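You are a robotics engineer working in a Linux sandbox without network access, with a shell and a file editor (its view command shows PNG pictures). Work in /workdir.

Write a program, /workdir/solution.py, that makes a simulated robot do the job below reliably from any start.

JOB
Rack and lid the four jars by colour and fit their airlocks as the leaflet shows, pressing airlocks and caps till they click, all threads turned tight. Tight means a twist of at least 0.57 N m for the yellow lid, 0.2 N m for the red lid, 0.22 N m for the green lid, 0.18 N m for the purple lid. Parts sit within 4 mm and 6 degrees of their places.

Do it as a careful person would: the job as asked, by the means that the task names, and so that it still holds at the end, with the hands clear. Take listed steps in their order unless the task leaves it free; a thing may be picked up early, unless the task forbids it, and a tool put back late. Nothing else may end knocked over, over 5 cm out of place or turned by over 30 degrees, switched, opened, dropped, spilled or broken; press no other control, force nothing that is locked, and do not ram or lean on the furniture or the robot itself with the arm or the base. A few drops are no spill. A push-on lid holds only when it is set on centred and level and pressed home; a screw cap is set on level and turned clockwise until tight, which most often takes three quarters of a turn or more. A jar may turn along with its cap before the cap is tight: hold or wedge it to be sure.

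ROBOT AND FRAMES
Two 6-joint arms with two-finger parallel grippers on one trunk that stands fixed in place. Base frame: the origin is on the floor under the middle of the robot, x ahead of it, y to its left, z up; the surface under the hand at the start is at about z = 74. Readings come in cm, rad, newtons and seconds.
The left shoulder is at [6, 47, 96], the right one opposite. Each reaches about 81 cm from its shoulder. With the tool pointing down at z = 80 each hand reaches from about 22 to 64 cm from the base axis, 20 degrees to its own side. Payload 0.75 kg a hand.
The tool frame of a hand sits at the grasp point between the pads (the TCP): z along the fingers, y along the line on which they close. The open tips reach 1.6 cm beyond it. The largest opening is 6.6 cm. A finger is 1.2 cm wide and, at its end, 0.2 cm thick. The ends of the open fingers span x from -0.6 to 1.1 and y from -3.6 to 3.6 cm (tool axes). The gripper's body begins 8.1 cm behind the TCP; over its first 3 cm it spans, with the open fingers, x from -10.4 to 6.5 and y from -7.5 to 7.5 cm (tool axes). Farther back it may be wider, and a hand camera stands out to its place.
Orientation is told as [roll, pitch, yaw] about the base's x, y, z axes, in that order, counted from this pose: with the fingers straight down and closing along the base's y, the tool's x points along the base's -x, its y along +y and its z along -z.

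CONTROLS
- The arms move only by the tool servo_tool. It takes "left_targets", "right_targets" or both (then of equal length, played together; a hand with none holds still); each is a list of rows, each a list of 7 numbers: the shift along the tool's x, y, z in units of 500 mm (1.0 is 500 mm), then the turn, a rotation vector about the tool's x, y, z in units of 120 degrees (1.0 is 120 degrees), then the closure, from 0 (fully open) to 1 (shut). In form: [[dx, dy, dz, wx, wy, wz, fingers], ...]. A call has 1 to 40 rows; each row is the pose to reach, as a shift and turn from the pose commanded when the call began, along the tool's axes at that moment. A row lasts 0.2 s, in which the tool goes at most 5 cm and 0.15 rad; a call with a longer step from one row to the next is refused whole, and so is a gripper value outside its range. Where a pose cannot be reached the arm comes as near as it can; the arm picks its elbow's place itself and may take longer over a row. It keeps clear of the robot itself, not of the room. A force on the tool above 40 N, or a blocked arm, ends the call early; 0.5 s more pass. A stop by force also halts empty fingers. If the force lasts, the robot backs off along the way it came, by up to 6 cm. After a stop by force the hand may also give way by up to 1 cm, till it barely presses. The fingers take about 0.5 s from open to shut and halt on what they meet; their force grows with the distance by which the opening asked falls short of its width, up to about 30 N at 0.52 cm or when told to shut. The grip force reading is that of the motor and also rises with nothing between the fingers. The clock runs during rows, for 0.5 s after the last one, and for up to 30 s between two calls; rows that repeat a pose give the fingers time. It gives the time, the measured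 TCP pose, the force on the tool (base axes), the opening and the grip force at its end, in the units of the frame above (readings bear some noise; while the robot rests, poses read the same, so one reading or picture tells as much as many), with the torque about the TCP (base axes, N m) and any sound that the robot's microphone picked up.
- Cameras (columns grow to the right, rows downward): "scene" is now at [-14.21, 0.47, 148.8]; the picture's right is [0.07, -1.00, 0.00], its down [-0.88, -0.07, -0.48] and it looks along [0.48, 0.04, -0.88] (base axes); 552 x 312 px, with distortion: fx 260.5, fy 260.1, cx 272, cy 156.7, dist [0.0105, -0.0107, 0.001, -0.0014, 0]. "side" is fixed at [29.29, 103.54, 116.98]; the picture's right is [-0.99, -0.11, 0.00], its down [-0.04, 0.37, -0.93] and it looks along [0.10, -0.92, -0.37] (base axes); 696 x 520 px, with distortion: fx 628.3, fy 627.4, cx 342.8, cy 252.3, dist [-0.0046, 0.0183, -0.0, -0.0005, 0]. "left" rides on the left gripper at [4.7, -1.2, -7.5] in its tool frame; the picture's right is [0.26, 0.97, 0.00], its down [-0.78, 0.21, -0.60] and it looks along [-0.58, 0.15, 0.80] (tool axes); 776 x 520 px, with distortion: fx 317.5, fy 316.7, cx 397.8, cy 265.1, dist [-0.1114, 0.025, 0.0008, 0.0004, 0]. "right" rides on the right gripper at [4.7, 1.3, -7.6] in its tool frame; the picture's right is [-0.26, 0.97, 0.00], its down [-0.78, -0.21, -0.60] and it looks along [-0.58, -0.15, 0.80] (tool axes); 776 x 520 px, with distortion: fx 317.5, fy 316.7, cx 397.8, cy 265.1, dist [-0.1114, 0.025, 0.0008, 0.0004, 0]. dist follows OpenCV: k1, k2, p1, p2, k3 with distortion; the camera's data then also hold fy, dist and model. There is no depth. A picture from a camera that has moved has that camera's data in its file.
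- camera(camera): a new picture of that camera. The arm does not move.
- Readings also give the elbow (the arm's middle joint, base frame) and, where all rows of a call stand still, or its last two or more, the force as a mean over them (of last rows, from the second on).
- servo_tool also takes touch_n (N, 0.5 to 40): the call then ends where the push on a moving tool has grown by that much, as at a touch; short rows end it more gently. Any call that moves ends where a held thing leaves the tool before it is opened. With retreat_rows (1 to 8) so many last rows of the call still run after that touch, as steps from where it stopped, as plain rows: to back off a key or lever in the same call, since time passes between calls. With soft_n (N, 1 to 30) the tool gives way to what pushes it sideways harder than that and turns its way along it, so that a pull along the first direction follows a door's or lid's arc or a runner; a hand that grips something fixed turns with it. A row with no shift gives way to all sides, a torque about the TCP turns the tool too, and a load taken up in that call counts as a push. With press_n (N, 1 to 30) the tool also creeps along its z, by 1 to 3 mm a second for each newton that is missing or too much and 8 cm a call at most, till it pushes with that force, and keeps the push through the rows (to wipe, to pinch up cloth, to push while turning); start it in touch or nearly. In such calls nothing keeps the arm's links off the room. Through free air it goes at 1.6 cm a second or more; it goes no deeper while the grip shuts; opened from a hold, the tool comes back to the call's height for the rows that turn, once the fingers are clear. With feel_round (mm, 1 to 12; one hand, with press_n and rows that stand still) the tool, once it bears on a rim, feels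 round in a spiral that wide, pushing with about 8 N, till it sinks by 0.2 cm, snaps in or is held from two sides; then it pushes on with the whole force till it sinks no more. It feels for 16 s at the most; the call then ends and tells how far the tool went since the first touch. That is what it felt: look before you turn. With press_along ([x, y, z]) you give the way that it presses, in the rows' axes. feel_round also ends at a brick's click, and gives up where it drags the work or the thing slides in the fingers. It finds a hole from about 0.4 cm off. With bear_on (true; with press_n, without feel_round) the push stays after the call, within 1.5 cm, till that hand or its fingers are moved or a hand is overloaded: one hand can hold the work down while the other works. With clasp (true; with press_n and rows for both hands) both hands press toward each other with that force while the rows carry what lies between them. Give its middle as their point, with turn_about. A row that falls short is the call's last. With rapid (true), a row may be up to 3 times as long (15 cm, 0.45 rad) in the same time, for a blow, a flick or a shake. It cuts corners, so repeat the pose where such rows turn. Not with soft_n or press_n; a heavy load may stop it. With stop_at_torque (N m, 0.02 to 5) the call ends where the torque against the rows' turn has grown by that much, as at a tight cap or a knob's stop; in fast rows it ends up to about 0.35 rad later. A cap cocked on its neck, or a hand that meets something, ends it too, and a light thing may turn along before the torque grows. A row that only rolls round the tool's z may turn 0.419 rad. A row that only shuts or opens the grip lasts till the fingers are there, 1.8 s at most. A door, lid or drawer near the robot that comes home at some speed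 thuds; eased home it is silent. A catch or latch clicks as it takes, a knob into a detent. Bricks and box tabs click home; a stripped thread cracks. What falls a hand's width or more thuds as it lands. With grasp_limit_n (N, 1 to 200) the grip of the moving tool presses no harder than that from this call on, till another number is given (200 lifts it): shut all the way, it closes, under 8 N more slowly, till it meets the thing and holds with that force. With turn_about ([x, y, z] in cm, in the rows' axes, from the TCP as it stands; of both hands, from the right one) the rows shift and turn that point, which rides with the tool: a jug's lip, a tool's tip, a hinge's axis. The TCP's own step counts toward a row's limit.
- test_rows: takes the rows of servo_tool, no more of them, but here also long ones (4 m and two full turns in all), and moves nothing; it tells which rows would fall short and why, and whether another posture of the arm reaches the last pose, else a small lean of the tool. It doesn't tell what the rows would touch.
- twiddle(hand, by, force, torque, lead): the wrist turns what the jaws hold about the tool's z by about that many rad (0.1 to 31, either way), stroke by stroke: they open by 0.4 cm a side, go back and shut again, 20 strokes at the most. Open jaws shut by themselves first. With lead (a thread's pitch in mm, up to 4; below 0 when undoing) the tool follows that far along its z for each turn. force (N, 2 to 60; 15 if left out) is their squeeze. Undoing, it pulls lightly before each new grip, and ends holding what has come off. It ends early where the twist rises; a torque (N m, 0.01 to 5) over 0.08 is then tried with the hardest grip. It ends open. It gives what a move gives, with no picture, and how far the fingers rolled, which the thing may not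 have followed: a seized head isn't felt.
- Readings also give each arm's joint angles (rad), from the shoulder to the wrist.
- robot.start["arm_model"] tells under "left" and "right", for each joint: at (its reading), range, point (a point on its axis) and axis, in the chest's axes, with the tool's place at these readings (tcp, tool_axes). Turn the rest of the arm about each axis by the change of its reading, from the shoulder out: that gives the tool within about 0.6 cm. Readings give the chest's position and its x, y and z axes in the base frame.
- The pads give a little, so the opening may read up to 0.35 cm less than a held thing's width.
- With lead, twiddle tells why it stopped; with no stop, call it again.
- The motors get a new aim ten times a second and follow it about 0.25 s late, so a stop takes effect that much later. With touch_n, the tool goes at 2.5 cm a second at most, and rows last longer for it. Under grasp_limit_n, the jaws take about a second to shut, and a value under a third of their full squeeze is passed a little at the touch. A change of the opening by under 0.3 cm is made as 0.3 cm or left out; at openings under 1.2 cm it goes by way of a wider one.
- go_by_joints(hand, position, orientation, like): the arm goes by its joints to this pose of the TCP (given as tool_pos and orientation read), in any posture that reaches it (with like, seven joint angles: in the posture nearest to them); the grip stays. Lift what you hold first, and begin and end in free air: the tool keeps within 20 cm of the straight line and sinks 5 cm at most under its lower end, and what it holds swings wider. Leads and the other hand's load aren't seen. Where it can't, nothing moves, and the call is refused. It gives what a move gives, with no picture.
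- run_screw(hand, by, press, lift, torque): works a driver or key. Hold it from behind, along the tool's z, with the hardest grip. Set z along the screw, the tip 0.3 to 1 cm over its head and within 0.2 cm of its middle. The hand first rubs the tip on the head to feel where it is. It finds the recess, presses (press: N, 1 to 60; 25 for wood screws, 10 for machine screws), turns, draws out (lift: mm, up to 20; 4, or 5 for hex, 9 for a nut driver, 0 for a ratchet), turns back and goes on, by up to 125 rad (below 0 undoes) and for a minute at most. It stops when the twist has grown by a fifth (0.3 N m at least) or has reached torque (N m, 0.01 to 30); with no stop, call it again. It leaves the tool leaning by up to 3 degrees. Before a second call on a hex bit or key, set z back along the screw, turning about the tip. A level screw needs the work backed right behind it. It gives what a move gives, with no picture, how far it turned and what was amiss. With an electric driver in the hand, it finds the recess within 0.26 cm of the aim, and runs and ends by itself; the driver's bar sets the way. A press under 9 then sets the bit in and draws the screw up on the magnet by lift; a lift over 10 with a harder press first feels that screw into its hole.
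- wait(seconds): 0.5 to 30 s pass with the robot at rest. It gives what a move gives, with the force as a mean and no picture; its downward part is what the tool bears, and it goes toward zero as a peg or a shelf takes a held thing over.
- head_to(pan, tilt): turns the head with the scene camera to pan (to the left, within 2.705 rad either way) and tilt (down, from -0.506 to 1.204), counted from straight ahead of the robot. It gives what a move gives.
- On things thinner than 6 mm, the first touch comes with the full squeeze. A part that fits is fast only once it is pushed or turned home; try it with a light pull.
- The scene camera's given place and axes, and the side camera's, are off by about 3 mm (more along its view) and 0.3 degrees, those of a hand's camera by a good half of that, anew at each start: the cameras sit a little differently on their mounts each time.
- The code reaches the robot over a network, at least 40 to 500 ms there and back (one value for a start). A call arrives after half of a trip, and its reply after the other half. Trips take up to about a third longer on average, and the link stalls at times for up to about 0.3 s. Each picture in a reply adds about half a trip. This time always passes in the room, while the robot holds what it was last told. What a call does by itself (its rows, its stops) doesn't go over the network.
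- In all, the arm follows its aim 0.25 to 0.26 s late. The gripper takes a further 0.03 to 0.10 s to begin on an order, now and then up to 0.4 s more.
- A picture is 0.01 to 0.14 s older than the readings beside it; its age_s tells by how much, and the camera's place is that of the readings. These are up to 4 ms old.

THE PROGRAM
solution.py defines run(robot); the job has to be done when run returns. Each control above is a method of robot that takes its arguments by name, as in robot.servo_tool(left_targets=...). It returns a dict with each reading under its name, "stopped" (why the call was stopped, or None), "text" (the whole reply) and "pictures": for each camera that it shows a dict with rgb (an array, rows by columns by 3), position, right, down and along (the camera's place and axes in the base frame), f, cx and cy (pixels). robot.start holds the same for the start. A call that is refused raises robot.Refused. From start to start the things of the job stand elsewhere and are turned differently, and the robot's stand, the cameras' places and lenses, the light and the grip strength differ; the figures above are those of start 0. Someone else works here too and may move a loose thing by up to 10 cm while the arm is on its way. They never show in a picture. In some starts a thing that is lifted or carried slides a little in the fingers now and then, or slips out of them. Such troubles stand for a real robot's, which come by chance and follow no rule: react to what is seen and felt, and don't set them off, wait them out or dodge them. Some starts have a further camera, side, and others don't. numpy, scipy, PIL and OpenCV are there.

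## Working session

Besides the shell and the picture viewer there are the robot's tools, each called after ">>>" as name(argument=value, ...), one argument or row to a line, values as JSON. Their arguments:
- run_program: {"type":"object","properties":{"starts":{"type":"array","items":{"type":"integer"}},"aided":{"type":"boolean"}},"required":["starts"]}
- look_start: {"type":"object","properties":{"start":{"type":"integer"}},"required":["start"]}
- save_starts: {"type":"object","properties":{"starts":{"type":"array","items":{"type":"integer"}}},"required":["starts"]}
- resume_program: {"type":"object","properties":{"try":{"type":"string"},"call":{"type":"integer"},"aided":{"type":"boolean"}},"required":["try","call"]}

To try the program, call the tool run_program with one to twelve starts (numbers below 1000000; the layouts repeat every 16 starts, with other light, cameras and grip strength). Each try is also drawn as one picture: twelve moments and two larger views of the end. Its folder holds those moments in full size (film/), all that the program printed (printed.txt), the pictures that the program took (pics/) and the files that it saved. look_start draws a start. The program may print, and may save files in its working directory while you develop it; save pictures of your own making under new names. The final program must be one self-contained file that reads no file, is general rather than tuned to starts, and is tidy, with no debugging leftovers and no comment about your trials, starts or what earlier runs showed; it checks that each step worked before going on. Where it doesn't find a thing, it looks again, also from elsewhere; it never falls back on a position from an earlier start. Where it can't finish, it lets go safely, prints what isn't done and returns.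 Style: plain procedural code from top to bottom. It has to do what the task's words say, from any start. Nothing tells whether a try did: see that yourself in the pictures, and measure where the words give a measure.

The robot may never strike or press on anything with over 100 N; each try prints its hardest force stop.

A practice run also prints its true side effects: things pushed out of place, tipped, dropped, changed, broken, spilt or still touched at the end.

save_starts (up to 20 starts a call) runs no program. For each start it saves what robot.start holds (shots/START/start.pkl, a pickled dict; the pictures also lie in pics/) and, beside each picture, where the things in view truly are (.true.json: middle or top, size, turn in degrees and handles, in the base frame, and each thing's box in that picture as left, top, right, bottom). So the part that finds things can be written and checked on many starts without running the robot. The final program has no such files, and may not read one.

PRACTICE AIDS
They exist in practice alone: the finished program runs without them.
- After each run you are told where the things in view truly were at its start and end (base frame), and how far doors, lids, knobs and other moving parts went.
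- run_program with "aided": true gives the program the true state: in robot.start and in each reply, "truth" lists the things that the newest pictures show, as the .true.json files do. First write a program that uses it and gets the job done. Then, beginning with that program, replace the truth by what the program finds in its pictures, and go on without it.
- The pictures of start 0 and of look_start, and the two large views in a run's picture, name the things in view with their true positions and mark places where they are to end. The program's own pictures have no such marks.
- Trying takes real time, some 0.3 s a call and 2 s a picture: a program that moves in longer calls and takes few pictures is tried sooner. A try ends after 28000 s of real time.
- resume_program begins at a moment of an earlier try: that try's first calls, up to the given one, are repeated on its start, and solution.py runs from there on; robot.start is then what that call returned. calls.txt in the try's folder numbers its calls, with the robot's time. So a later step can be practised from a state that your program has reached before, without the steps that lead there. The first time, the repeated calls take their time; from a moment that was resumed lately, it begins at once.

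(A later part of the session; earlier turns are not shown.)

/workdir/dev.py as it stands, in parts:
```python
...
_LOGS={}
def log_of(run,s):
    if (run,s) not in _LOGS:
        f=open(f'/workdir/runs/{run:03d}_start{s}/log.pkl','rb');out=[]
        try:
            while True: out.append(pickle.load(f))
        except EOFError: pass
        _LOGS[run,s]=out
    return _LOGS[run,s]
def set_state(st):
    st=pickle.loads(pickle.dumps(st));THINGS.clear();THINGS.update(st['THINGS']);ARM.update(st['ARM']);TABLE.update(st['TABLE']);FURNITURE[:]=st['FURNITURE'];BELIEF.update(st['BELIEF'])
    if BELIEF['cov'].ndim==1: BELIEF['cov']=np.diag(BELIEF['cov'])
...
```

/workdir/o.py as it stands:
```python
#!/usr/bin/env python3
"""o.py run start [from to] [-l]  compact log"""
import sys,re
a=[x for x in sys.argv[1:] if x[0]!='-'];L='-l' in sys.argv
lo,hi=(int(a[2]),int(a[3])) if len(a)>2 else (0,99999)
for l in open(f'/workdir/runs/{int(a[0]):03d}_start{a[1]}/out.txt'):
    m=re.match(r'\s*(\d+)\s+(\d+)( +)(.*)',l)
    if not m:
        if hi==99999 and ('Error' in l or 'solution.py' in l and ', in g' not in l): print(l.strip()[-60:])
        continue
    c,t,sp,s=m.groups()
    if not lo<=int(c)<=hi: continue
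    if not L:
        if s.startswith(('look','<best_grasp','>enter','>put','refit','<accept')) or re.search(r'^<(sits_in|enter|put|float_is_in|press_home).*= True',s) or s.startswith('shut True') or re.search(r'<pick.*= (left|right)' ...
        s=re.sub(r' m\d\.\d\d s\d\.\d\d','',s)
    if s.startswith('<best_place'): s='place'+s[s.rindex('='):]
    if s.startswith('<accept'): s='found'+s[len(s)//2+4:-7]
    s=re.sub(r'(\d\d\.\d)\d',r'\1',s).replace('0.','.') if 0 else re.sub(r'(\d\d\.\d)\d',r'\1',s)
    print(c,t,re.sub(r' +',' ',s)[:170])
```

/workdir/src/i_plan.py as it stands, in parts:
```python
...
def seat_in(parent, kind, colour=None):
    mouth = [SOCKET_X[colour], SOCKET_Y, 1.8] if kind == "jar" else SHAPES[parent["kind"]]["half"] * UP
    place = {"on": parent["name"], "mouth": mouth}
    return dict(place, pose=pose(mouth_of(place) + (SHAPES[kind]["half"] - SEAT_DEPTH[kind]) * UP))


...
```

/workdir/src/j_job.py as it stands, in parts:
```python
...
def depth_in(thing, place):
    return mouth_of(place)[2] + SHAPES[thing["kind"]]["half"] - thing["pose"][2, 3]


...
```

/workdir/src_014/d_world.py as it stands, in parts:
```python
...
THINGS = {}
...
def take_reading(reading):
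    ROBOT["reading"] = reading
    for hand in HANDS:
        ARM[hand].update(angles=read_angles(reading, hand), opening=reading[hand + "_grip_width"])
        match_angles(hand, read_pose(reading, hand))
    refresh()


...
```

```bash
cd /workdir && ./o.py 015 8 557 586 -l; cat dev.py | head -80; cat t32.py
```

```text
557 958 look r airlock 2(53.1,-18.3,83.3) t1 m0.54 s0.68 err(0.08,0.07,0.15) T1 rack m0.00 in(1.02,-0.04,1.88)
557 958 <pick airlock 2(53.1,-18.3,83.3) t1 m0.54 s0.68 err(0.08,0.07,0.15) T1 = right
557 958 place= 3.78 @red lid(32.4,15.7,88.6) t0 (32.3,15.5,90.8)
557 958 >put right airlock 2(53.1,-18.3,83.3) t1 m0.54 s0.68 err(0.08,0.07,0.15) T1 @red lid(32.4,15.7,88.6) t0 (32.3,15.5,90.8) True
559 964 look r airlock 2(32.4,15.5,93.5) t0 m0.51 s0.67 err(-0.15,-0.01,-0.00) T0 rack m0.97 in(1.02,-0.05,1.86)
559 964 >enter right airlock 2(32.4,15.5,93.5) t0 m0.51 s0.67 err(-0.15,-0.01,-0.00) T0 @red lid(32.4,15.7,88.6) t0
561 965 look r airlock 2(32.4,15.6,92.8) t0 m0.48 s0.67 err(-0.13,-0.02,-0.07) T0 rack m0.97 in(1.02,-0.05,1.85)
563 967 look r airlock 2(32.4,15.6,91.8) t0 m0.44 s0.65 err(-0.09,-0.01,-0.04) T0 rack m0.97 in(1.02,-0.05,1.85)
569 975 look r airlock 2(32.3,15.5,89.2) t1 m0.43 s0.48 err(-0.07,-0.05,-0.01) T0 rack m0.97 in(1.06,-0.06,1.82)
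569 975 <enter = True
571 978 !! stopped in row 5 (right hand): the force on the tool passed its limit at 40 N (the readings are from after the stop); the commanded pose is now the measured one ['hear
571 979 <follow 5 17 = False
571 979 <press_home right airlock 2(32.4,15.7,88.6) t0 m0.43 s0.48 err(-0.05,0.09,-0.03) T0 @red lid(32.4,15.7,88.6) t0 = True
574 983 look r airlock 2(32.4,15.7,88.6) t1 m0.79 s0.84 err(-0.09,0.09,-0.04) T0 rack m0.96
574 983 <sits_in airlock 2(32.4,15.7,88.6) t1 m0.79 s0.84 err(-0.09,0.09,-0.04) T0 @red lid(32.4,15.7,88.6) t0 2.40 = True
574 983 >fit_one airlock
574 983 <best_grasp airlock 3(56.7,-23.2,76.7) t90 m0.83 s0.55 = grasp right g2 sl70 c35.3 o1.8
574 983 <best_grasp airlock 4(68.4,-34.7,75.6) t90 m0.52 s0.14 = grasp right g1 sl45 c4.8 o5.2
574 983 >bring airlock 4(68.4,-34.7,75.6) t90 m0.52 s0.14 @green lid(32.6,6.72,88.7) t0 
574 983 <best_grasp airlock 4(68.4,-34.7,75.6) t90 m0.52 s0.14 = grasp right g1 sl45 c4.8 o5.2
577 994 look r airlock 4(68.4,-34.6,75.7) t90 m0.83 s1.00 rack m0.96
579 996 look r airlock 4(68.3,-34.6,75.8) t90 m0.82 s1.00 rack m0.96
582 1001 <reach_round right airlock 4(68.3,-34.6,75.8) t90 m0.82 s1.00 grasp right g1 sl45 c4.8 o5.2 = False
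585 1004 look r airlock 4(68.3,-34.6,75.8) t90 m0.80 s1.00 rack m0.96
585 1004 <pick airlock 4(68.3,-34.6,75.8) t90 m0.80 s1.00 = None
585 1004 >fit_one airlock
585 1004 <best_grasp airlock 3(56.6,-23.2,76.8) t90 m0.64 s0.97 = grasp right g2 sl70 c90.6 o1.8
585 1004 <best_grasp airlock 4(68.3,-34.6,75.8) t90 m0.80 s1.00 = grasp right g0 sl45 c6.1 o5.2
585 1004 >bring airlock 4(68.3,-34.6,75.8) t90 m0.80 s1.00 @green lid(32.6,6.71,88.7) t0 
585 1004 <best_grasp airlock 4(68.3,-34.6,75.8) t90 m0.80 s1.00 = grasp right g0 sl45 c6.1 o5.2
"""offline helpers"""
import glob,pickle,sys,json,time
import numpy as np, cv2
np.set_printoptions(precision=2,suppress=True,linewidth=190)
for _f in sorted(glob.glob('/workdir/src/[a-j]_*.py')): exec(compile(open(_f).read(),_f,'exec'),globals())
def from_truth(T):
    out=[]
    for i,t in enumerate(T):
        w=t['name'].split();k=w[-1]
        R=turn([0,0,t['yaw']*DEG]) if k=='rack' else np.eye(3)
        out.append({'name':f'{k}{i}','kind':k,'colour':w[0],'pose':pose(t['centre'],R),'tilt':t['tilt']})
    return out
def draw(view,things,scene=None,sc=2,mask=True):
    im=cv2.resize(view['rgb'].astype(np.uint8),None,fx=sc,fy=sc,interpolation=cv2.INTER_CUBIC)
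    if mask:
        cs,_=cv2.findContours(cv2.resize(view['hidden'],None,fx=sc,fy=sc),cv2.RETR_LIST,cv2.CHAIN_APPROX_NONE);cv2.drawContours(im,cs,-1,(90,90,255),1)
    for t in things:
        e=visible_edges(view,t,scene if scene is not None else things)
        if not len(e['pixels']): continue
        search_edges(view,e,t['colour'],3);g=agreement(e['offset'],e['score'],np.zeros(len(e['pixels'])),1.2).max(1)
        for p,a in zip(e['pixels'],g): cv2.circle(im,tuple((((p+.5)*sc-.5)*16).astype(int)),16,(0,255,255) if a>.3 else (255,0,255),-1,cv2.LINE_AA,4)
    return im
def show(ims,cols=2,name='a'):
    h=max(i.shape[0] for i in ims);w=max(i.shape[1] for i in ims);W=np.zeros((h*((len(ims)+cols-1)//cols),w*min(cols,len(ims)),3),np.uint8)
    for k,i in enumerate(ims): W[k//cols*h:k//cols*h+i.shape[0],k%cols*w:k%cols*w+i.shape[1]]=i
    cv2.imwrite(f'/workdir/v/{name}.png',W[...,::-1])
def load_views(s,run='011'):
    L=pickle.load(open(f'/workdir/runs/{run}_start{s}/log.pkl','rb'));V,T=pickle.load(open(f'/workdir/runs/{run}_start{s}/views.pkl','rb'));out=[]
    for tag,i,d,tools in V:
        p=dict(L[i][2]['pictures'][d['camera']]);p['rgb']=cv2.imdecode(p['rgb'],1);v=make_view(p);v.update(d,tag=tag,raw=p['rgb'],tools=tools,index=i)
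        if d['camera'] in HANDS: hide_fingers(v,tools[d['camera']],6.6)
        out.append(v)
    return out,T
def crop(v,p,half,size=200,im=None):
    c=project(v,np.array(p));k=v['lens'][0]/norm(v['frame'][:3,3]-p)*half;s=size/2/k
    return cv2.warpAffine(v['raw'] if im is None else im,np.array([[s,0,size/2-s*c[0]],[0,s,size/2-s*c[1]]]),(size,size),flags=cv2.INTER_CUBIC)
def label(im,t): cv2.putText(im,t,(2,11),0,.4,(0,0,0),3);cv2.putText(im,t,(2,11),0,.4,(255,255,0));return im
_LOGS={}
def log_of(run,s):
    if (run,s) not in _LOGS:
        f=open(f'/workdir/runs/{run:03d}_start{s}/log.pkl','rb');out=[]
        try:
            while True: out.append(pickle.load(f))
        except EOFError: pass
        _LOGS[run,s]=out
    return _LOGS[run,s]
def set_state(st):
    st=pickle.loads(pickle.dumps(st));THINGS.clear();THINGS.update(st['THINGS']);ARM.update(st['ARM']);TABLE.update(st['TABLE']);FURNITURE[:]=st['FURNITURE'];BELIEF.update(st['BELIEF'])
    if BELIEF['cov'].ndim==1: BELIEF['cov']=np.diag(BELIEF['cov'])
def view_at(run,s,call):
    """the view of the look at or before this call, with the state after it"""
    L=log_of(run,s);r=[r for r in L if r[1]=='look' and r[0]<=call][-1];c=[x for x in L if x[0]==r[0] and x[1]=='camera'][0]
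    set_state(r[3]);cam=r[2]['camera'];p=dict(c[3]['pictures'][cam]);p['rgb']=cv2.imdecode(p['rgb'],1);v=make_view(p);v['told']=v['frame'];v.update(r[2],raw=p['rgb'],truth=c[3].get('truth'),call=r[0])
    hide_fingers(v,ARM[cam]['tool'],ARM[cam]['opening']);return v
def snap(run,s,call,name=None,half=5,size=330,marks=True):
    v=view_at(run,s,call)
    if name is None: return label(cv2.resize(draw(v,known_things(),sc=1) if marks else v['raw'],None,fx=size/520,fy=size/520,interpolation=cv2.INTER_AREA)[::-1,::-1].copy(),f'{s}:{v["call"]}')
    p=THINGS[name]['pose'][:3,3];c=project(v,p);k=v['lens'][0]/norm(v['frame'][:3,3]-p)*half;sc=size/2/k
    im=cv2.warpAffine(v['raw'],np.array([[sc,0,size/2-sc*c[0]],[0,sc,size/2-sc*c[1]]]),(size,size),flags=cv2.INTER_CUBIC)
    for t in known_things() if marks else ():
        e=matched_edges(v,t,3)
        if e:
            g=agreement(e['offset'],e['score'],np.zeros(len(e['pixels'])),1.5).max(1)
            for q,a in zip(e['pixels'],g): cv2.circle(im,tuple(np.clip(((q-c)*sc+size/2)*16,-9999,99999).astype(int).tolist()),20,(0,255,255) if a>.3 else (255,0,255),-1,cv2.LINE_AA,4)
    return label(im[::-1,::-1].copy(),f'{s}:{v["call"]} {name} m{THINGS[name]["match"]:.2f}')
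exec(open("dev.py").read())
# tip offset from mouth: logged belief vs refit with the present cues
run,s,lo,hi=map(int,sys.argv[1:5]);n=sys.argv[5].replace('_',' ');o=[]
for r in log_of(run,s):
    if lo<=r[0]<=hi and r[1]=='look':
        v=view_at(run,s,r[0]);t=THINGS[n];lid=min((x for x in known_things() if x['kind']=='lid'),key=lambda x:norm(x['pose'][:3,3]-t['pose'][:3,3]));m=to_outer(lid['pose'],[0,0,.95])
        f=fit_alone(v,t,t['pose'],spread(.5,.5,.1),(14,7,4,3,3));l=fit_alone(v,lid,lid['pose'],spread(.2,.05,.02));h=hand_holding(t) or 'left';X=unit(ARM[h]['tool'][:3,0]*[1,1,0]);B=np.array([X,np.cross(UP,X),UP])
        print(r[0],B@(to_outer(t['pose'],[0,0,-4.5])-m),'new',B@(to_outer(f['pose'],[0,0,-4.5])-m),'m%.2f'%f['match'],'lid',B@(l['pose'][:3,3]-lid['pose'][:3,3]),'%.2f'%lid['match'])
    elif lo<=r[0]<=hi and r[1]=='servo_tool' and 'lid' in dir():
        take_reading(r[3]);print('   ',r[0],B@(to_outer(t['pose'],[0,0,-4.5])-m),r[3][h+'_ft_force'][2])
```

```bash
cd /workdir && cat src/d_world.py
```

```text
# ---------------------------------------------------------------- the belief about arms and things
# One Kalman filter holds the errors of both arms, those of the cameras, and each thing's pose
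# relative to what carries it. A twist is a small motion: velocity at the origin, then turn.

OFFSETS, BASE, FLEX, PLAY, MOUNT = slice(0, 6), slice(6, 12), slice(12, 18), slice(18, 24), slice(24, 30)
ARM_SPREAD = np.r_[0.02, 0.015, 0.015, 0.06, 0.045, 0.05, [0.6] * 3, [0.004] * 3,
                   1e-5, 0.002, 0.004, 0.006, 0.015, 1e-5, [0.03] * 3, [0.002] * 3, [0.2, 0.2, 0.3], [0.004] * 3]
HEAD_SPREAD = np.r_[[0.4] * 3, [0.006] * 3]
SLOTS = {"left": slice(0, 30), "right": slice(30, 60), "scene": slice(60, 66)}
STATE_SIZE = 66 + 6 * 23
LINK_WEIGHTS = np.array([0.0, 9.0, 6.0, 4.0, 0.0, 9.0])

ROBOT = {}
ARM = {}
THINGS = {}
BELIEF = {}


def spread(sideways, vertical, tilt, spin=1e-3):
    return np.array([sideways, sideways, vertical, tilt, tilt, spin])


def begin(robot):
    start = robot.start
    ROBOT.update(robot=robot, reading=start, heard="")
    THINGS.clear()
    BELIEF.update(errors=np.zeros(66), cov=np.diag(np.r_[ARM_SPREAD, ARM_SPREAD, HEAD_SPREAD,
                                                         np.ones(STATE_SIZE - 66)] ** 2))
    for hand in HANDS:
        ARM[hand] = {"mount": inverse(read_pose(start, hand)) @ make_view(start["pictures"][hand])["frame"],
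                     "command": read_pose(start, hand), "doubt": 10.0, "closure": 0.0, "push": 0.0, "bound": False}
    take_reading(start)


def take_reading(reading):
    ROBOT["reading"] = reading
    for hand in HANDS:
        ARM[hand].update(angles=read_angles(reading, hand), opening=reading[hand + "_grip_width"])
        match_angles(hand, read_pose(reading, hand))
    refresh()


def match_angles(hand, told):
    """Trims the joint angles, which are read coarsely, to the tool pose, which is read finely."""
    slopes = jacobian(hand, ARM[hand]["angles"]) * np.c_[[1, 1, 1, 20, 20, 20]]
    miss = step_between(tool_at(hand, ARM[hand]["angles"]), told) * [1, 1, 1, 20, 20, 20]
    ARM[hand]["angles"] = ARM[hand]["angles"] + np.linalg.solve(slopes.T @ slopes + np.eye(6), slopes.T @ miss)


def gravity_load(hand, angles):
    tool, points, axes = arm_chain(hand, angles)
    middles = (points + np.vstack([points[1:], points[5]])) / 2
    return np.array([axes[j] @ np.cross(UP, LINK_WEIGHTS[j:] @ (middles[j:] - points[j])) for j in range(6)]) / 100


def base_error(hand):
    error = BELIEF["errors"][SLOTS[hand]][BASE]
    return shifted(turned_about(np.eye(4), SHOULDER[hand], error[3:]), error[:3])


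def joint_error(hand, angles):
    errors = BELIEF["errors"][SLOTS[hand]]
    return errors[OFFSETS] + errors[FLEX] * gravity_load(hand, angles)


def true_angles(hand):
    return ARM[hand]["angles"] + joint_error(hand, ARM[hand]["angles"])


def carrier_pose(name):
    if name is None:
        return np.eye(4)
    return ARM[name]["tool"] if name in HANDS else carrier_pose(THINGS[name]["on"]) @ THINGS[name]["local"]


def refresh():
    for hand in HANDS:
        ARM[hand]["tool"] = nudged(base_error(hand) @ tool_at(hand, true_angles(hand)),
                                   BELIEF["errors"][SLOTS[hand]][PLAY])
    for thing in THINGS.values():
        thing["pose"] = carrier_pose(thing["name"])


def forget(slots, deviations):
    cov = BELIEF["cov"]
    cov[slots, :] = 0
    cov[:, slots] = 0
    cov[slots, slots] = np.diag(np.square(deviations))


def loosen(thing, deviations):
    BELIEF["cov"][thing["slots"], thing["slots"]] += np.diag(np.square(deviations))


def set_thing(thing, frame, deviations, on=None):
    """Believes anew where a thing is, and what carries it."""
    thing.update(on=on, local=inverse(carrier_pose(on)) @ frame, known=True)
    forget(thing["slots"], deviations)
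    refresh()


def add_thing(name, kind, colour):
    first = 66 + 6 * len(THINGS)
    THINGS[name] = {"name": name, "kind": kind, "colour": colour, "slots": slice(first, first + 6), "on": None,
                    "local": np.eye(4), "pose": np.eye(4), "known": False, "match": 0.0, "share": 0.0,
                    "way_up": 0.0, "fitted": False, "tight": False}
    return THINGS[name]


def known_things():
    return [thing for thing in THINGS.values() if thing["known"]]


def hand_holding(thing):
    return thing["on"] if thing["on"] in HANDS + (None,) else hand_holding(THINGS[thing["on"]])


def step_twists(axes, pivot):
    return np.block([[axes, np.cross(pivot, axes.T).T], [np.zeros((3, 3)), axes]])


def carrier_twists(name):
    """How a hand or thing moves for a change of each number in the state."""
    if name is None:
        return np.zeros((6, STATE_SIZE))
    if name not in HANDS:
        thing = THINGS[name]
        twists = carrier_twists(thing["on"])
        twists[:, thing["slots"]] = step_twists(carrier_pose(thing["on"])[:3, :3], thing["pose"][:3, 3])
        return twists
    twists = np.zeros((6, STATE_SIZE))
    _, points, axes = arm_chain(name, true_angles(name))
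    own = twists[:, SLOTS[name]]
    own[:, OFFSETS] = np.r_[np.cross(points, axes).T, axes.T]
    own[:, FLEX] = own[:, OFFSETS] * gravity_load(name, ARM[name]["angles"])
    own[:, BASE] = step_twists(np.eye(3), SHOULDER[name])
    own[:, PLAY] = step_twists(np.eye(3), ARM[name]["tool"][:3, 3])
    return twists


def place_camera(view):
    """Puts the view's camera where the belief has it, and returns its twists."""
    camera = view["camera"]
    errors = BELIEF["errors"][SLOTS[camera]]
    if camera == "scene":
        view["frame"] = nudged(view["told"], errors)
        twists = np.zeros((6, STATE_SIZE))
        twists[:, SLOTS[camera]] = step_twists(np.eye(3), view["frame"][:3, 3])
    else:
        view["frame"] = ARM[camera]["tool"] @ nudged(ARM[camera]["mount"], errors[MOUNT])
        twists = carrier_twists(camera)
        twists[:, SLOTS[camera]][:, MOUNT] = step_twists(ARM[camera]["tool"][:3, :3], view["frame"][:3, 3])
    return twists


def apply_step(step):
    BELIEF["errors"] += step[:66]
    for thing in known_things():
        thing["local"] = nudged(thing["local"], step[thing["slots"]])
    refresh()


def matched_edges(view, thing, reach):
    edges = visible_edges(view, thing, known_things())
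    return search_edges(view, edges, thing["colour"], reach) if len(edges["pixels"]) >= 6 else None


def correct_belief(view, things):
    """Fits the whole belief to the edges of these things; in the end only those count that match."""
    root = np.linalg.cholesky(BELIEF["cov"] + 1e-12 * np.eye(STATE_SIZE))
    total = np.zeros(STATE_SIZE)
    for share in (1, 0.5, 0.25, 0):
        own = place_camera(view)
        rows = [(np.zeros((1, STATE_SIZE)), np.zeros((1, 3)), np.zeros((1, 3)), np.ones(1), np.ones(1))]
        for thing in things:
            edges = visible_edges(view, thing, known_things())
            if len(edges["pixels"]) >= 6:
                slopes = pose_slopes(edges, 0) @ ((carrier_twists(thing["name"]) - own) @ root)
                reach = max(3, int(share * np.clip(2.5 * norm(slopes).mean(), 7, 26)))
                search_edges(view, edges, thing["colour"], reach)
                if share or match_of(edges) > 0.7 * SURE_MATCH[thing["kind"]]:
                    rows.append((slopes, edges["offset"], edges["score"], np.full(len(slopes), reach / 2),
                                 np.hypot(1.2, 0.06 * norm(edges["slope"]))))
        slopes, offset, score, width, noise = (np.concatenate(column) for column in zip(*rows))
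        step, weight = solve_edges(slopes, offset, score, np.eye(STATE_SIZE), -total, width, noise)
        total += step
        apply_step(root @ step)
    cov = root @ np.linalg.solve(np.eye(STATE_SIZE) + slopes.T @ (slopes * weight[:, None]), root.T)
    BELIEF["cov"] = (cov + cov.T) / 2
    place_camera(view)


def colour_marks():
    marks = [([x + side, -3.8, 1.8], colour) for colour, x in SOCKET_X.items() for side in (-1.6, 1.6)]
    return to_outer(THINGS["rack"]["pose"], [mark[0] for mark in marks]), np.array([mark[1] for mark in marks])


def align_roughly(view):
    """Finds a hand camera that may be many degrees off, by laying the known patches of colour on the picture."""
    twists = place_camera(view)
    points, colours = colour_marks()
    maps = {colour: (likeness(view["rgb"], colour) * (view["hidden"] == 0)).astype(np.float32)
            for colour in set(colours)}
    root = np.linalg.cholesky(twists @ BELIEF["cov"] @ twists.T)
    mean, cov, random = np.zeros(6), np.eye(6), np.random.default_rng(0)
    for blur in (9, 6, 4, 4):
        tries = random.multivariate_normal(mean, cov, 2500)
        moves = (tries @ root.T)[:, None]
        pixels = project(view, points - moves[..., :3] - np.cross(moves[..., 3:], points))
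        seen = np.zeros(pixels.shape[:2])
        for colour, colour_map in maps.items():
            seen[:, colours == colour] = sample(cv2.GaussianBlur(colour_map, (0, 0), blur), pixels[:, colours == colour])
        worth = np.where(in_sight(view, pixels), np.log(0.05 + seen), -1.0).sum(1) - 0.25 * (tries ** 2).sum(1)
        best = tries[np.argsort(-worth)[:50]]
        mean, cov = best.mean(0), 1.2 * np.cov(best.T)
    apply_step(BELIEF["cov"] @ twists.T @ np.linalg.solve(root.T, mean))
    place_camera(view)


def take_view(camera):
    view = make_view(ROBOT["robot"].camera(camera=camera)["pictures"][camera])
    view.update(camera=camera, told=view["frame"])
    if camera in HANDS:
        match_angles(camera, view["told"] @ inverse(ARM[camera]["mount"]))
        play = slice(SLOTS[camera].start + PLAY.start, SLOTS[camera].start + PLAY.stop)
        forget(play, ARM_SPREAD[PLAY])
        BELIEF["errors"][play] = 0
        refresh()
    place_camera(view)
    if camera in HANDS:
        hide_fingers(view, ARM[camera]["tool"], ARM[camera]["opening"])
    return view
```

```bash
cd /workdir && ./an.py 15 2 15 13; ./o.py 015 2 528 560 -l | cut -c1-150 | head -30
```

```text
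== 2: 14:lose float3; 53:!!!! stopped in row 6 (left hand): the hel; 53:follow ; 53:lose purplejar; 54:nopick; 92:!!!! stopped in row 6 (left hand): the hel; 92:follow ; 92:lose greenjar; 93:nopick; 135:enter redjar 18c; 305:tw9 0.79-0.87; 358:tw4 0.56-0.68; 416:tw7 0.44-0.5; 458:!!!! stopped in row 7 (right hand): the he; 458:follow ; 458:lose purplejar; 501:tw4 0.66-0.72; 532:enter airlock4 59c; 634:!!!! stopped in row 6 (right hand): the he; 634:follow ; 634:lose airlock2; 635:nopick; 736:search 225s False; 746:via airlock3; 854:search 224s False; 897:enter float4 20c; 1050:travel ; 2160s END [None, None, None, 'airlock']
== 15: 275:tw9 0.81-0.85; 326:tw4 0.44-0.44; 382:tw6 0.46-0.61; 436:tw3 0.42-0.74; 553:enter airlock3 37c; 598:lose float4; 605:via airlock4; 647:via float1; 742:via float3; 785:via cap2; 836:enter cap4 17c; 870:enter cap3 17c; 1892s END [None, None, None, None]
== 13: 12:lose float3; 23:lose purplelid; 157:enter purplelid 17c; 280:tw4 0.79-0.89; 334:tw6 0.4-0.45; 392:tw6 0.72-0.83; 448:tw8 0.76-0.77; 478:enter airlock1 20c; 544:reach_round airlock2; 547:nopick; 558:via airlock2; 579:enter airlock2 71c FAIL; 652:enter airlock2 20c; 715:via airlock4; 737:enter airlock4 20c; 877:via cap4; 888:lose cap4; 888:nopick; 901:via cap1; 949:enter cap3 17c; 1760s END [None, None, None, None]
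529 1074 look r airlock 4(58.1,-29.3,83.6) t1 m0.42 s0.75 rack m0.90 in(0.95,-0.04,1.64)
529 1074 <pick airlock 4(58.1,-29.3,83.6) t1 m0.42 s0.75 = right
529 1074 place= 9.08 @yellow lid(32.8,20.8,88.7) t0 (32.8,20.0,90.4)
529 1074 >put right airlock 4(58.1,-29.3,83.6) t1 m0.42 s0.75 @yellow lid(32.8,20.8,88.7) t0 (32.8,20.0,90.4) True
532 1082 look r airlock 4(32.5,20.7,93.5) t0 m0.47 s0.74 rack m0.00 in(0.94,-0.03,1.64)
532 1082 >enter right airlock 4(32.5,20.7,93.5) t0 m0.47 s0.74 @yellow lid(32.8,20.8,88.7) t0
534 1085 look r airlock 4(32.8,20.7,92.9) t1 m0.47 s0.74 rack m0.00 in(0.94,-0.03,1.64)
536 1087 look r airlock 4(32.8,20.7,92.5) t0 m0.48 s0.74 rack m0.00 in(0.94,-0.02,1.63)
541 1095 look r airlock 4(32.8,20.6,90.7) t1 m0.46 s0.69 rack m0.00 in(0.99,-0.01,1.60)
544 1099 look r airlock 4(32.7,20.6,92.1) t1 m0.44 s0.74 rack m0.00 in(0.99,-0.02,1.60)
546 1101 look r airlock 4(32.9,20.6,92.1) t0 m0.45 s0.75 rack m0.00 in(1.00,-0.02,1.59)
551 1109 look r airlock 4(32.9,20.6,90.6) t0 m0.43 s0.67 rack m0.00 in(1.01,-0.02,1.59)
554 1113 look r airlock 4(32.8,20.5,91.8) t1 m0.44 s0.75 rack m0.00 in(1.01,-0.02,1.58)
556 1116 look r airlock 4(32.8,20.7,91.8) t0 m0.44 s0.75 rack m0.00 in(1.01,-0.02,1.58)
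```

```bash
cd /workdir && cat > t33.py <<'E'
exec(open("dev.py").read())
import re
# depth after each servo call of lowering
run=int(sys.argv[1])
for s in map(int,sys.argv[3:]):
    eps=[]
    for l in open(f'runs/{run:03d}_start{s}/out.txt'):
        m=re.match(r'\s*(\d+)\s+\d+ +([<>])enter (\w+) (\w+ \w+)\(.*@([a-z0-9 ]+)\(',l)
        if m: eps.append([int(m[1]),None,m[3],m[4],m[5]])
        elif '<enter' in l: eps[-1][1]=int(l.split()[0])
    L=log_of(run,s)
    for lo,hi,h,n,par in eps:
        if sys.argv[2] not in n: continue
        o=[]
        for r in L:
            if lo<=r[0]<=hi and r[1]=='look':
                set_state(r[3]);t=THINGS[n];pl=seat_in(THINGS[par],t['kind'],t['colour']);d=depth_in(t,pl)
                if d>-0.1:o.append('L%.2f|'%d)
            elif lo<r[0]<=hi and r[1]=='servo_tool':
                take_reading(r[3]);d=depth_in(t,pl)
                if d>-0.1:o.append('%.2f'%d)
        print(s,lo,h[0],' '.join(o))
    _LOGS.clear()
E
python3 t33.py 15 airlock 1 2 3 6 8 10 11 13 14 15; python3 t33.py 15 float 1 2 3 13 15;  python3 t33.py 15 jar 2 15
```

```text
1 526 r 0.62 2.17 L2.19|
1 554 r 0.62 1.81 L1.78|
1 583 r 0.78 1.85 L1.86|
1 636 r 0.61 1.95 L1.98|
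2 532 r 0.33 L0.36| 0.43 L0.42| 0.08 0.31 L0.32| 0.37 L0.41| 0.02 -0.02 0.05 L0.12| 0.12 0.58 1.64 L1.65|
2 610 r 0.67 1.74 L1.69|
2 869 r 0.57 1.69 L1.69|
3 473 r 0.47 1.79 L1.70|
3 500 r 0.81 1.79 L1.80|
3 527 r 0.71 1.86 L1.89|
3 574 r 0.79 1.98 L1.97|
6 498 r 0.42 L0.43| 0.46 1.42 L1.48|
6 537 r 0.66 1.80 L1.81|
6 567 r 0.71 1.76 L1.80|
6 601 r 0.84 1.91 L1.95|
8 506 r 0.54 1.74 L1.74|
8 531 l 0.88 1.97 L1.98|
8 559 r -0.06 0.69 1.84 L1.87|
8 598 r 0.61 1.76 L1.75|
8 654 r 0.60 1.77 L1.75|
10 491 r 0.61 1.81 L1.92|
10 518 r 0.64 1.55 L1.62|
10 566 r 0.64 1.83 L1.93|
10 611 r 0.69 1.79 L1.88|
11 517 r 0.66 1.69 L1.69|
11 541 l 0.75 1.95 L1.90|
11 568 r 0.53 1.61 L1.61|
11 594 r 0.72 1.53 L1.54|
11 623 r 0.64 2.01 L2.02|
13 478 r 0.10 L-0.00| 0.69 1.72 L1.64|
13 516 r 0.67 1.74 L1.70|
13 579 l -0.06 0.51 1.69 L1.71| 0.69 1.59 L1.60| -0.05 0.08 -0.01 0.60 1.84 L1.83| 0.10
13 652 l 0.32 L0.30| 0.38 0.26 0.18 0.64 1.45 L1.43|
13 688 r 0.71 1.81 L1.79|
13 737 l 0.37 L0.37| -0.09 0.48 1.57 L1.57|
14 565 r 0.90 2.02 L1.95|
14 593 r 0.79 1.91 L1.86|
14 620 r -0.04 0.76 1.92 L1.95|
14 670 r 0.79 1.89 L1.87|
15 465 r 0.78 1.79 L1.82|
15 492 l 0.66 1.84 L1.90|
15 521 r 0.59 1.70 L1.75|
15 553 r 0.35 L0.48| 0.01 L0.12| -0.08 L0.01| 0.47 1.67 L1.77|
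15 624 r 0.68 1.64 L1.74|
1 664 r 0.80 1.33 L1.34|
1 686 r 0.55 1.23 L1.22|
1 708 r 0.73 1.18 L1.17|
1 732 r 0.70 1.16 L1.15|
2 897 r 0.25 L0.24| 0.14 0.44 0.85 L0.82|
2 933 r 0.45 0.93 L0.94|
2 958 r 0.51 1.13 L1.12|
3 601 r 0.08 L0.13| 0.01 0.67 0.95 L0.95|
3 627 r 0.12 L0.13| 0.45 0.35 0.11 0.44 0.98 L0.96|
3 652 r 0.70 1.09 L1.05|
3 704 r 0.51 1.11 L1.13|
13 777 r 0.46 1.05 L1.01|
13 803 r 0.44 0.94 L0.93|
13 828 r 0.61 1.12 L1.11|
13 854 r 0.76 1.11 L1.06|
15 670 l 0.65 1.13 L1.23|
15 695 r 0.46 1.38 L1.43|
15 719 r 0.51 1.09 L1.14|
15 763 r 0.41 0.99 L1.04|
2 73 l 1.37 2.53 L2.53|
2 111 l 1.15 2.52 L2.56|
2 135 l 0.56 L0.59| 1.22 2.56 L2.62|
2 166 l 1.18 2.55 L2.57|
2 311 l 1.26 2.51 L2.51|
2 364 l 1.18 2.54 L2.53|
2 423 l 1.38 2.55 L2.54|
2 507 r 0.16 0.15 0.01 1.17 2.46 L2.42|
15 63 l 1.05 2.54 L2.55|
15 85 l 1.20 2.48 L2.52|
15 109 l 1.10 2.52 L2.56|
15 132 l -0.07 1.09 2.52 L2.56|
15 281 l 1.09 2.52 L2.53|
15 332 l 1.11 2.52 L2.52|
15 389 l 1.09 2.53 L2.54|
15 442 r 1.20 2.55 L2.53|
```

```bash
cd /workdir && for s in 1 2 3 6 8 10 11 13 14 15; do grep -E "twist_felt|twist_tight" runs/015_start$s/out.txt | awk '{ if ($3=="<twist_felt") printf "%s ", $NF; else printf "| " }' ; echo; done
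```

```text
0.56 0.65 0.85 0.87 | 0.28 0.28 0.40 0.46 | 0.37 0.37 0.48 0.34 0.40 0.48 0.35 0.54 0.63 | 0.27 0.28 0.42 0.40 | 
0.34 0.49 0.69 0.72 0.79 0.76 0.35 0.79 0.87 | 0.29 0.40 0.56 0.68 | 0.29 0.34 0.41 0.46 0.41 0.44 0.50 | 0.26 0.35 0.66 0.72 | 
0.51 0.65 0.84 0.87 | 0.34 0.31 0.40 0.37 0.35 0.86 0.86 | 0.36 0.39 0.35 0.37 0.50 0.50 | 0.26 0.28 0.61 0.81 | 
0.24 0.46 0.52 0.75 0.83 0.35 0.74 0.87 0.83 | 0.27 0.39 0.38 0.37 0.34 0.82 0.88 | 0.25 0.37 0.36 0.36 0.34 0.61 0.67 | 0.26 0.33 0.26 0.39 0.32 0.90 1.00 | 
0.29 0.57 0.80 0.96 | 0.37 0.29 0.34 0.38 0.74 0.84 | 0.24 0.46 0.48 | 0.31 0.27 0.30 0.46 0.53 | 
0.38 0.54 0.73 0.77 0.71 0.47 0.68 0.88 0.87 | 0.27 0.26 0.34 0.43 0.44 | 0.29 0.49 0.50 | 0.22 0.31 0.39 0.39 | 
0.35 0.56 0.74 0.76 0.56 0.47 0.86 1.02 | 0.23 0.21 0.26 0.32 0.43 0.41 | 0.33 0.37 0.38 0.40 0.70 0.55 | 0.14 0.37 0.24 0.30 0.69 0.69 | 
0.29 0.57 0.79 0.89 | 0.32 0.39 0.33 0.35 0.40 0.45 | 0.21 0.31 0.29 0.34 0.72 0.83 | 0.23 0.33 0.36 0.27 0.42 0.36 0.76 0.77 | 
0.50 0.76 0.28 0.66 0.68 0.38 0.74 0.87 0.83 | 0.30 0.41 0.30 1.04 0.89 | 0.22 0.28 0.37 0.41 0.46 0.72 | 0.31 0.34 0.28 0.38 0.42 0.45 | 
0.37 0.48 0.68 0.75 0.74 0.75 0.39 0.81 0.85 | 0.21 0.35 0.44 0.44 | 0.20 0.46 0.39 0.41 0.46 0.61 | 0.29 0.42 0.74 | 
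```

```bash
cd /workdir && cat src/e_find.py
```

```text
# ---------------------------------------------------------------- finding things

TABLE = {"outline": np.array([[19, -75], [95, -75], [95, 90], [19, 90]], np.float32), "leaflet": None}
FURNITURE = []
CARRIERS = ("rack", "board", "holder")
PARTS = ("jar", "lid", "airlock", "float", "cap")


def ground_grid(xs, ys, z):
    x, y = np.meshgrid(xs, ys, indexing="ij")
    return np.stack([x, y, np.full(x.shape, z)], -1)


def table_margin(points):
    """How far points lie inside the table's outline."""
    corners = TABLE["outline"]
    inward = unit(np.roll(corners, -1, 0) - corners)[:, ::-1] * [-1, 1]
    return ((points[..., None, :2] - corners) * inward).sum(-1).min(-1)


def wood_colour(view):
    """How warm wood looks in this picture, and the tint and the brightness of the pale table top."""
    points = ground_grid(np.arange(20, 90), np.arange(-70, 90), TABLE_Z)
    pixels = project(view, points)
    rgb = sample(view["rgb"], pixels)[in_sight(view, pixels) & (table_margin(points) > 2)]
    rgb = np.vstack([rgb[warmth_of(rgb) > 0.4], [215, 170, 110]])
    red, blue = chroma(rgb)
    return np.median(red - blue), np.percentile(red + blue, 25), np.percentile(rgb[:, 1], 70)


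def colour_map(view, colour):
    if colour not in view:
        if colour in ("wood", "pale wood", "clear"):
            (red, blue), (warmth, tint, pale) = chroma(view["rgb"]), wood_colour(view)
            view["wood"] = ramp(red - blue - warmth, -0.24, -0.12)
            view["pale wood"] = ramp(view["rgb"][..., 1] / pale, 0.68, 0.85) * view["wood"]
            view["clear"] = ((1 - view["wood"]) * ramp(view["rgb"][..., 1], 55, 75)
                             * ramp(-abs(red + blue - tint - 0.15), -0.4, -0.3) * ramp(red - blue, -0.4, -0.25))
        else:
            view[colour] = likeness(view["rgb"], colour)
    return view[colour].astype(np.float32)


def largest_patch(mask):
    _, labels, stats, _ = cv2.connectedComponentsWithStats(cv2.morphologyEx(np.uint8(mask), cv2.MORPH_OPEN, np.ones((3, 3))))
    return labels == 1 + np.argmax(np.r_[stats[1:, 4], 0])


def find_table(view):
    """Notes the table's outline and the leaflet that leans on it."""
    points = ground_grid(np.arange(19, 100, 0.5), np.arange(-80, 100, 0.5), TABLE_Z)
    pixels = project(view, points)
    wood = largest_patch((sample(colour_map(view, "wood"), pixels) > 0.6) & in_sight(view, pixels))
    if wood.sum() > 5000:
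        TABLE["outline"] = cv2.convexHull(cv2.boxPoints(cv2.minAreaRect(np.float32(points[wood][:, :2]))))[:, 0]
    paper = cv2.morphologyEx(np.uint8(sample(colour_map(view, "clear"), pixels) > 0.6), cv2.MORPH_CLOSE, np.ones((3, 3)))
    paper = points[largest_patch(cv2.morphologyEx(paper, cv2.MORPH_OPEN, np.ones((1, 25))) * (table_margin(points) > 3))]
    if len(paper) > 300:
        foot = paper[paper[:, 0] < paper[:, 0].min() + 5]
        low, high = foot.min(0), foot.max(0)
        FURNITURE.append(({"drums": [], "boxes": [([7, 0, 12], [7, (high[1] - low[1]) / 2 + 2, 16])]},
                          pose([low[0] - 0.7, (low[1] + high[1]) / 2, TABLE_Z], turn([0, 33 * DEG, 0]))))


def carrier_marks(kind):
    """Points on a rack or board with the colour that is there (weight 1) or is not (weight -1)."""
    if kind == "rack":
        return [([[x + side, -3.8, 1.8] for side in (-2, 0, 2)], colour, 1) for colour, x in SOCKET_X.items()]
    half_x, half_y, top = SHAPES[kind]["boxes"][0][1]
    return [(np.vstack([np.linspace(a, b, 12)[1:-1] + 1.3 * weight * out
                        for a, b, out in rectangle_sides(-top * UP, half_x, half_y)]), "pale wood", weight)
            for weight in (1, -1)]


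def find_carrier(view, thing, ys):
    """Looks for the rack or a board with its middle in this range of y."""
    middles = ground_grid(np.arange(26, 64, 0.8), ys, TABLE_Z + SHAPES[thing["kind"]]["half"]).reshape(-1, 1, 3)
    marks, tries = carrier_marks(thing["kind"]), []
    maps = {colour: cv2.GaussianBlur(colour_map(view, colour), (0, 0), 1.5) for _, colour, _ in marks}
    for yaw in np.arange(-126, -53, 3) * DEG:
        worth = sum(weight * sample(maps[colour], project(view, middles + points @ turn([0, 0, yaw]).T)).mean(1)
                    for points, colour, weight in marks) / sum(weight > 0 for _, _, weight in marks)
        tries.append((worth.max(), pose(middles[np.argmax(worth), 0], turn([0, 0, yaw]))))
    worth, frame = max(tries, key=lambda found: found[0])
    if worth > 0.25:
        set_thing(thing, frame, spread(0.8, 0.02, 0.001, 0.04))
        if thing["kind"] == "rack" or view["camera"] in HANDS:
            correct_belief(view, [thing])


def support_heights(point, radius):
    """The heights of what lies under a disc about the point."""
    spots = point + radius * np.array([[0, 0, 0], [1, 0, 0], [-1, 0, 0], [0, 1, 0], [0, -1, 0]])
    heights = np.full(len(spots), TABLE_Z)
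    for thing in known_things():
        for middle, half in SHAPES[thing["kind"]]["boxes"]:
            over = (abs(to_inner(thing["pose"], spots) - middle) < half)[:, :2].all(1)
            heights[over] = np.maximum(heights[over], TABLE_Z + SHAPES[thing["kind"]]["half"] + middle[2] + half[2])
    return heights


def leaning_axes(tilt, count):
    angle = np.linspace(0, 2 * np.pi, count, endpoint=False)
    return list(np.c_[np.sin(tilt) * np.cos(angle), np.sin(tilt) * np.sin(angle), np.full(count, np.cos(tilt))])


def resting_height(kind, axis):
    """How high a part's middle is over a flat support."""
    return max(radius * norm(axis[:2]) - min(low * axis[2], high * axis[2]) for radius, low, high in SHAPES[kind]["drums"])


def resting_poses(view, kind, pixel):
    """Ways in which a part could rest so that the middle of its colour shows at this pixel."""
    axes = [UP] + leaning_axes(90 * DEG, 24 if SHAPES[kind]["half"] > 4 else 16)
    axes += leaning_axes(25 * DEG, 6 * (kind in ("lid", "cap")))
    poses = []
    for x in SOCKET_X.values() if "jar" in kind else ():
        for axis, lift in [(UP, 0), (UP, 2.2)] + [(axis, 1) for axis in leaning_axes(22 * DEG, 8)]:
            middle = to_outer(THINGS["rack"]["pose"], [x, SOCKET_Y, lift - 0.8]) + 5.5 * axis
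            colour = middle + COLOUR_MIDDLE[kind] * axis
            if norm(point_at_height(view, pixel, colour[2]) - colour) < 3:
                poses.append(pose(middle, turn_onto(UP, axis)))
    for axis in axes:
        lift = 1.8 if kind == "airlock" and axis[2] == 1 else resting_height(kind, axis)
        for level in TABLE_Z + np.array([0, 1, 3.6, 4]):
            middle = point_at_height(view, pixel, level + lift + COLOUR_MIDDLE[kind] * axis[2]) - COLOUR_MIDDLE[kind] * axis
            if abs(support_heights(middle, 0.8) - level).min() < 0.1 and (lift != 1.8 or level > 77):
                poses.append(pose(middle, turn_onto(UP, axis)))
    return poses


def coloured_outlines(view, kind, frame):
    """Convex outlines, in pixels, that together cover the part's colour."""
    circle = np.array(leaning_axes(90 * DEG, 16))
    if kind == "lidded jar":
        return coloured_outlines(view, "jar", frame) + coloured_outlines(view, "lid", frame @ pose(LID_HEIGHT * UP))
    if kind == "jar":
        low, high = (project(view, to_outer(frame, 2.81 * circle + z * UP)) for z in (-0.3, 1.88))
        facing = (circle + np.roll(circle, 1, 0)) @ to_inner(frame, view["frame"][:3, 3]) / 2
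        groups = [np.array([low[i - 1], low[i], high[i], high[i - 1]]) for i in range(16)
                  if facing[i] >= min(2.8, facing.max())]
    elif kind == "rack":
        groups = [project(view, to_outer(frame, [a for a, _, _ in rectangle_sides(np.array([x, -3.8, 1.8]), 2.9, 1.1)]))
                  for x in SOCKET_X.values()]
    else:
        groups = [project(view, to_outer(frame, np.vstack([radius * circle + z * UP for z in (low, high)])))
                  for radius, low, high in SHAPES[kind]["drums"]]
    return [cv2.convexHull(np.float32(np.clip(group, -3000, 3000)))[:, 0] for group in groups]


def painted(size, outlines):
    canvas = np.zeros(size, np.uint8)
    for outline in outlines:
        cv2.fillConvexPoly(canvas, np.int32(outline * 16), 1, shift=4)
    return canvas


def unexplained(view, thing):
    """From -1 to 1: where the picture has this part's colour, leaving out what is hidden or taken by others."""
    outlines = [outline for other in known_things() if other is not thing
                for outline in coloured_outlines(view, other["kind"], other["pose"])]
    free = (view["hidden"] | cv2.dilate(painted(view["hidden"].shape, outlines), np.ones((3, 3)))) == 0
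    if "on table" not in view:
        height, width = free.shape
        points = point_at_height(view, np.mgrid[1:height:4, 1:width:4][::-1].transpose(1, 2, 0), TABLE_Z)
        fine = (table_margin(points) > 1).ravel()
        for solid, frame in FURNITURE:
            fine &= ~blocks_sight(solid, frame, points.reshape(-1, 3), view["frame"][:3, 3], 0.3)
        view["on table"] = cv2.resize(np.uint8(fine.reshape(points.shape[:2])), (width, height))
    return (2 * colour_map(view, thing["colour"]) * view["on table"] - 1) * free


def slide_onto(view, signs, kind, frame, reach):
    """Slides a resting pose to where its colour best covers the signs. Returns the worth and that pose."""
    outlines = coloured_outlines(view, kind, frame)
    low, high = np.vstack(outlines).min(0), np.vstack(outlines).max(0)
    scale = min(1.0, 36 / (high - low).max())
    size, border = np.int32((high - low) * scale) + 9, int(reach * scale) + 2
    inside = painted(size[::-1], [(outline - low) * scale + 4 for outline in outlines])
    rim = cv2.dilate(inside, np.ones((7, 7))) - cv2.dilate(inside, np.ones((3, 3)))
    window = cv2.warpAffine(signs, np.c_[np.eye(2) * scale, 4 + border - low * scale], tuple(map(int, size + 2 * border)))
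    worth = cv2.matchTemplate(window, np.float32(0.65 * inside / inside.sum() - 0.35 * rim / rim.sum()), cv2.TM_CCORR)
    _, best, _, spot = cv2.minMaxLoc(worth)
    pixel = project(view, frame[:3, 3]) + (np.array(spot) - border) / scale
    return best, pose(point_at_height(view, pixel, frame[2, 3]), frame[:3, :3])


def colour_patches(view, signs, kind):
    """Middle and extent, in pixels, of each patch of colour that is large enough to be this part."""
    mask = cv2.morphologyEx(np.uint8(signs > 0), cv2.MORPH_OPEN, np.ones((2, 2) if view["camera"] == "scene" else (4, 4)))
    _, _, stats, middles = cv2.connectedComponentsWithStats(cv2.morphologyEx(mask, cv2.MORPH_CLOSE, np.ones((5, 5))))
    patches = []
    for (_, _, width, height, area), middle in sorted(zip(stats[1:], middles[1:]), key=lambda patch: -patch[0][4]):
        distance = norm(point_at_height(view, middle, TABLE_Z + 3) - view["frame"][:3, 3])
        if area * (distance / view["lens"][0]) ** 2 > (1.2 if kind == "float" or view["camera"] == "scene" else 3):
            patches.append((middle, max(width, height), distance))
    return patches[:8]


def fit_alone(view, thing, frame, deviations, reaches=(7, 4, 3)):
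    """A copy of the thing, moved from this pose onto the picture's edges, and rated."""
    trial, total = dict(thing, pose=frame), np.zeros(6)
    for reach in reaches:
        edges = matched_edges(view, trial, reach)
        if edges:
            step = solve_edges(pose_slopes(edges, trial["pose"][:3, 3]), edges["offset"], edges["score"],
                               np.diag(deviations ** -2.0), -total, reach / 2, 1.2)[0]
            total += step
            trial["pose"] = nudged(trial["pose"], step)
    return rate(view, trial)


def best_sighting(view, thing, signs, middle, extent):
    """The likeliest resting pose of the part at one patch of its colour, if any is convincing."""
    kind = thing["kind"]
    tries = sorted((slide_onto(view, signs, kind, frame, extent / 3) for frame in resting_poses(view, kind, middle)),
                   key=lambda found: -found[0] - 0.08 * (found[1][2, 2] > 0.99))
    fits = [dict(fit_alone(view, thing, frame, spread(0.4, 0.2, 0.12, 0.12)), cover=worth)
            for worth, frame in tries[:8] if worth > 0.3]
    best = max(fits, default=None,
               key=lambda fit: fit["match"] * fit["share"] ** 0.3 + 0.5 * fit["cover"] + 0.06 * (fit["pose"][2, 2] > 0.99))
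    return best if best and best["share"] > 0.5 and best["match"] > FIRST_MATCH[kind] else None


def missing_parts(kinds):
    return [thing for thing in THINGS.values() if thing["kind"] in kinds and not (thing["known"] or thing["on"])]


def is_lidded(thing):
    return any(other["on"] == thing["name"] and other["kind"] == "lid" for other in THINGS.values())


def find_parts(view):
    """Looks in a hand's picture for all the parts that are missing."""
    for kind, colour in dict.fromkeys((thing["kind"], thing["colour"]) for thing in missing_parts(PARTS)):
        barren = [np.full(2, -99)]
        for thing in [thing for thing in missing_parts([kind]) if thing["colour"] == colour]:
            signs = unexplained(view, thing)
            for middle, extent, distance in colour_patches(view, signs, kind):
                if distance < 48 and norm(np.array(barren) - middle).min() > 3:
                    found = best_sighting(view, dict(thing, kind="lidded jar" if is_lidded(thing) else kind), signs, middle, extent)
                    if found:
                        accept_sighting(view, thing, found)
                        break
                    barren.append(middle)
            else:
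                break


def accept_sighting(view, thing, found):
    for other in known_things():
        alike = other["kind"] == thing["kind"] and other["colour"] == thing["colour"] and other["on"] is None
        if alike and norm(other["pose"][:3, 3] - found["pose"][:3, 3]) < 1.3 * SHAPES[thing["kind"]]["radius"]:
            other["known"] = False
    frame, tilt = found["pose"], 0.15
    if thing["kind"] == "float" and frame[2, 2] > 0.9:
        frame, tilt = pose(frame[:3, 3]), 0.01
    set_thing(thing, frame, spread(0.6, 0.45, tilt, tilt))
    riders = [other for other in THINGS.values() if other["on"] == thing["name"]]
    for rider in riders:
        rider["known"] = True
    correct_belief(view, [thing] + riders)
    thing.update(way_up=float(frame[2, 2] > 0.9), fitted=False)
    check_way_up(view, rate(view, thing))


def flipped(thing):
    """The thing's pose end for end, about the middle of what shows best."""
    middle = {"jar": 0.79, "airlock": 1.7}.get(thing["kind"], 0.0)
    return thing["pose"] @ pose([0, 0, 2 * middle], np.diag([1.0, -1.0, -1.0]))


def way_up_evidence(view, thing):
    """Above 0 if the top is at the end believed: a float has a seam round its top, and a jar's foot looks dark."""
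    eye = to_inner(thing["pose"], view["frame"][:3, 3])
    ends, sweep = (thing["pose"], flipped(thing)), [turn(angle * UP) for angle in np.linspace(-0.7, 0.7, 11)]
    if thing["kind"] == "float":
        near, end = unit(eye * [1, 1, 0]) * 1.06, np.sign(eye[2]) * UP
        arc = np.array([[way @ near + z * UP for z in np.linspace(1.1, 1.65, 12)] for way in sweep])
        pixels = np.array([project(view, to_outer(frame, arc)) for frame in ends])
        light = sample(view["rgb"], pixels)[..., 1:].mean((1, 3)) + 8
        banks = np.minimum(np.maximum.accumulate(light, 1), np.maximum.accumulate(light[:, ::-1], 1)[:, ::-1])
        seam = np.clip(25 * np.subtract(*(banks / light).max(1)), -1, 1) * (abs(thing["pose"][2, 2]) < 0.6)
        at_end, at_side = sample(view["rgb"], project(view, to_outer(thing["pose"], [1.7 * end, near])))[:, 2] + 8
        closed = np.clip(1.5 * np.log(at_end / at_side / (0.3 + 0.7 * abs(thing["pose"][2, 2]))), -0.6, 0.6)
        return in_sight(view, pixels).all() * (seam + end[2] * closed * ramp(unit(eye - 1.7 * end) @ end, 0.35, 0.55))
    if thing["kind"] == "jar":
        upper = unit((unit(eye) + thing["pose"][2, :3]) * [1, 1, 0]) * 2.7
        arc = np.array([[way @ upper + z * UP for z in np.linspace(-5.7, -4.8, 10)] for way in sweep])
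        pixels = np.array([project(view, to_outer(frame, arc)) for frame in ends])
        foot, beyond_mouth = np.median(sample(view["rgb"], pixels).mean(-1).min(-1), 1) + 8
        return in_sight(view, pixels).all() * np.clip(1.5 * np.log(beyond_mouth / foot), -1, 1)
    other_way = fit_alone(view, thing, flipped(thing), spread(0.2, 0.2, 0.05, 0.05), (4, 3))
    return np.clip(6 * (thing["match"] - other_way["match"]), -1, 1)


def check_way_up(view, thing):
    doubtful = thing["kind"] == "float" or (thing["pose"][2, 2] < 0.6 and not is_lidded(thing))
    if doubtful and thing["share"] > 0.5 and thing["match"] > 0.55 * SURE_MATCH[thing["kind"]]:
        thing["way_up"] = min(thing["way_up"] + way_up_evidence(view, thing), 3.0)
        if thing["way_up"] < 0:
            thing.update(local=flipped(thing), way_up=-thing["way_up"])
            loosen(thing, spread(0.2, 0.1, 0.05, 0.05))
            refresh()


def rate(view, thing):
    """Notes which share of the thing's edges the picture can show, and how well those match."""
    edges = matched_edges(view, thing, 4)
    thing.update(share=edges["share"] if edges else 0.0, match=match_of(edges) if edges else 0.0)
    return thing
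```

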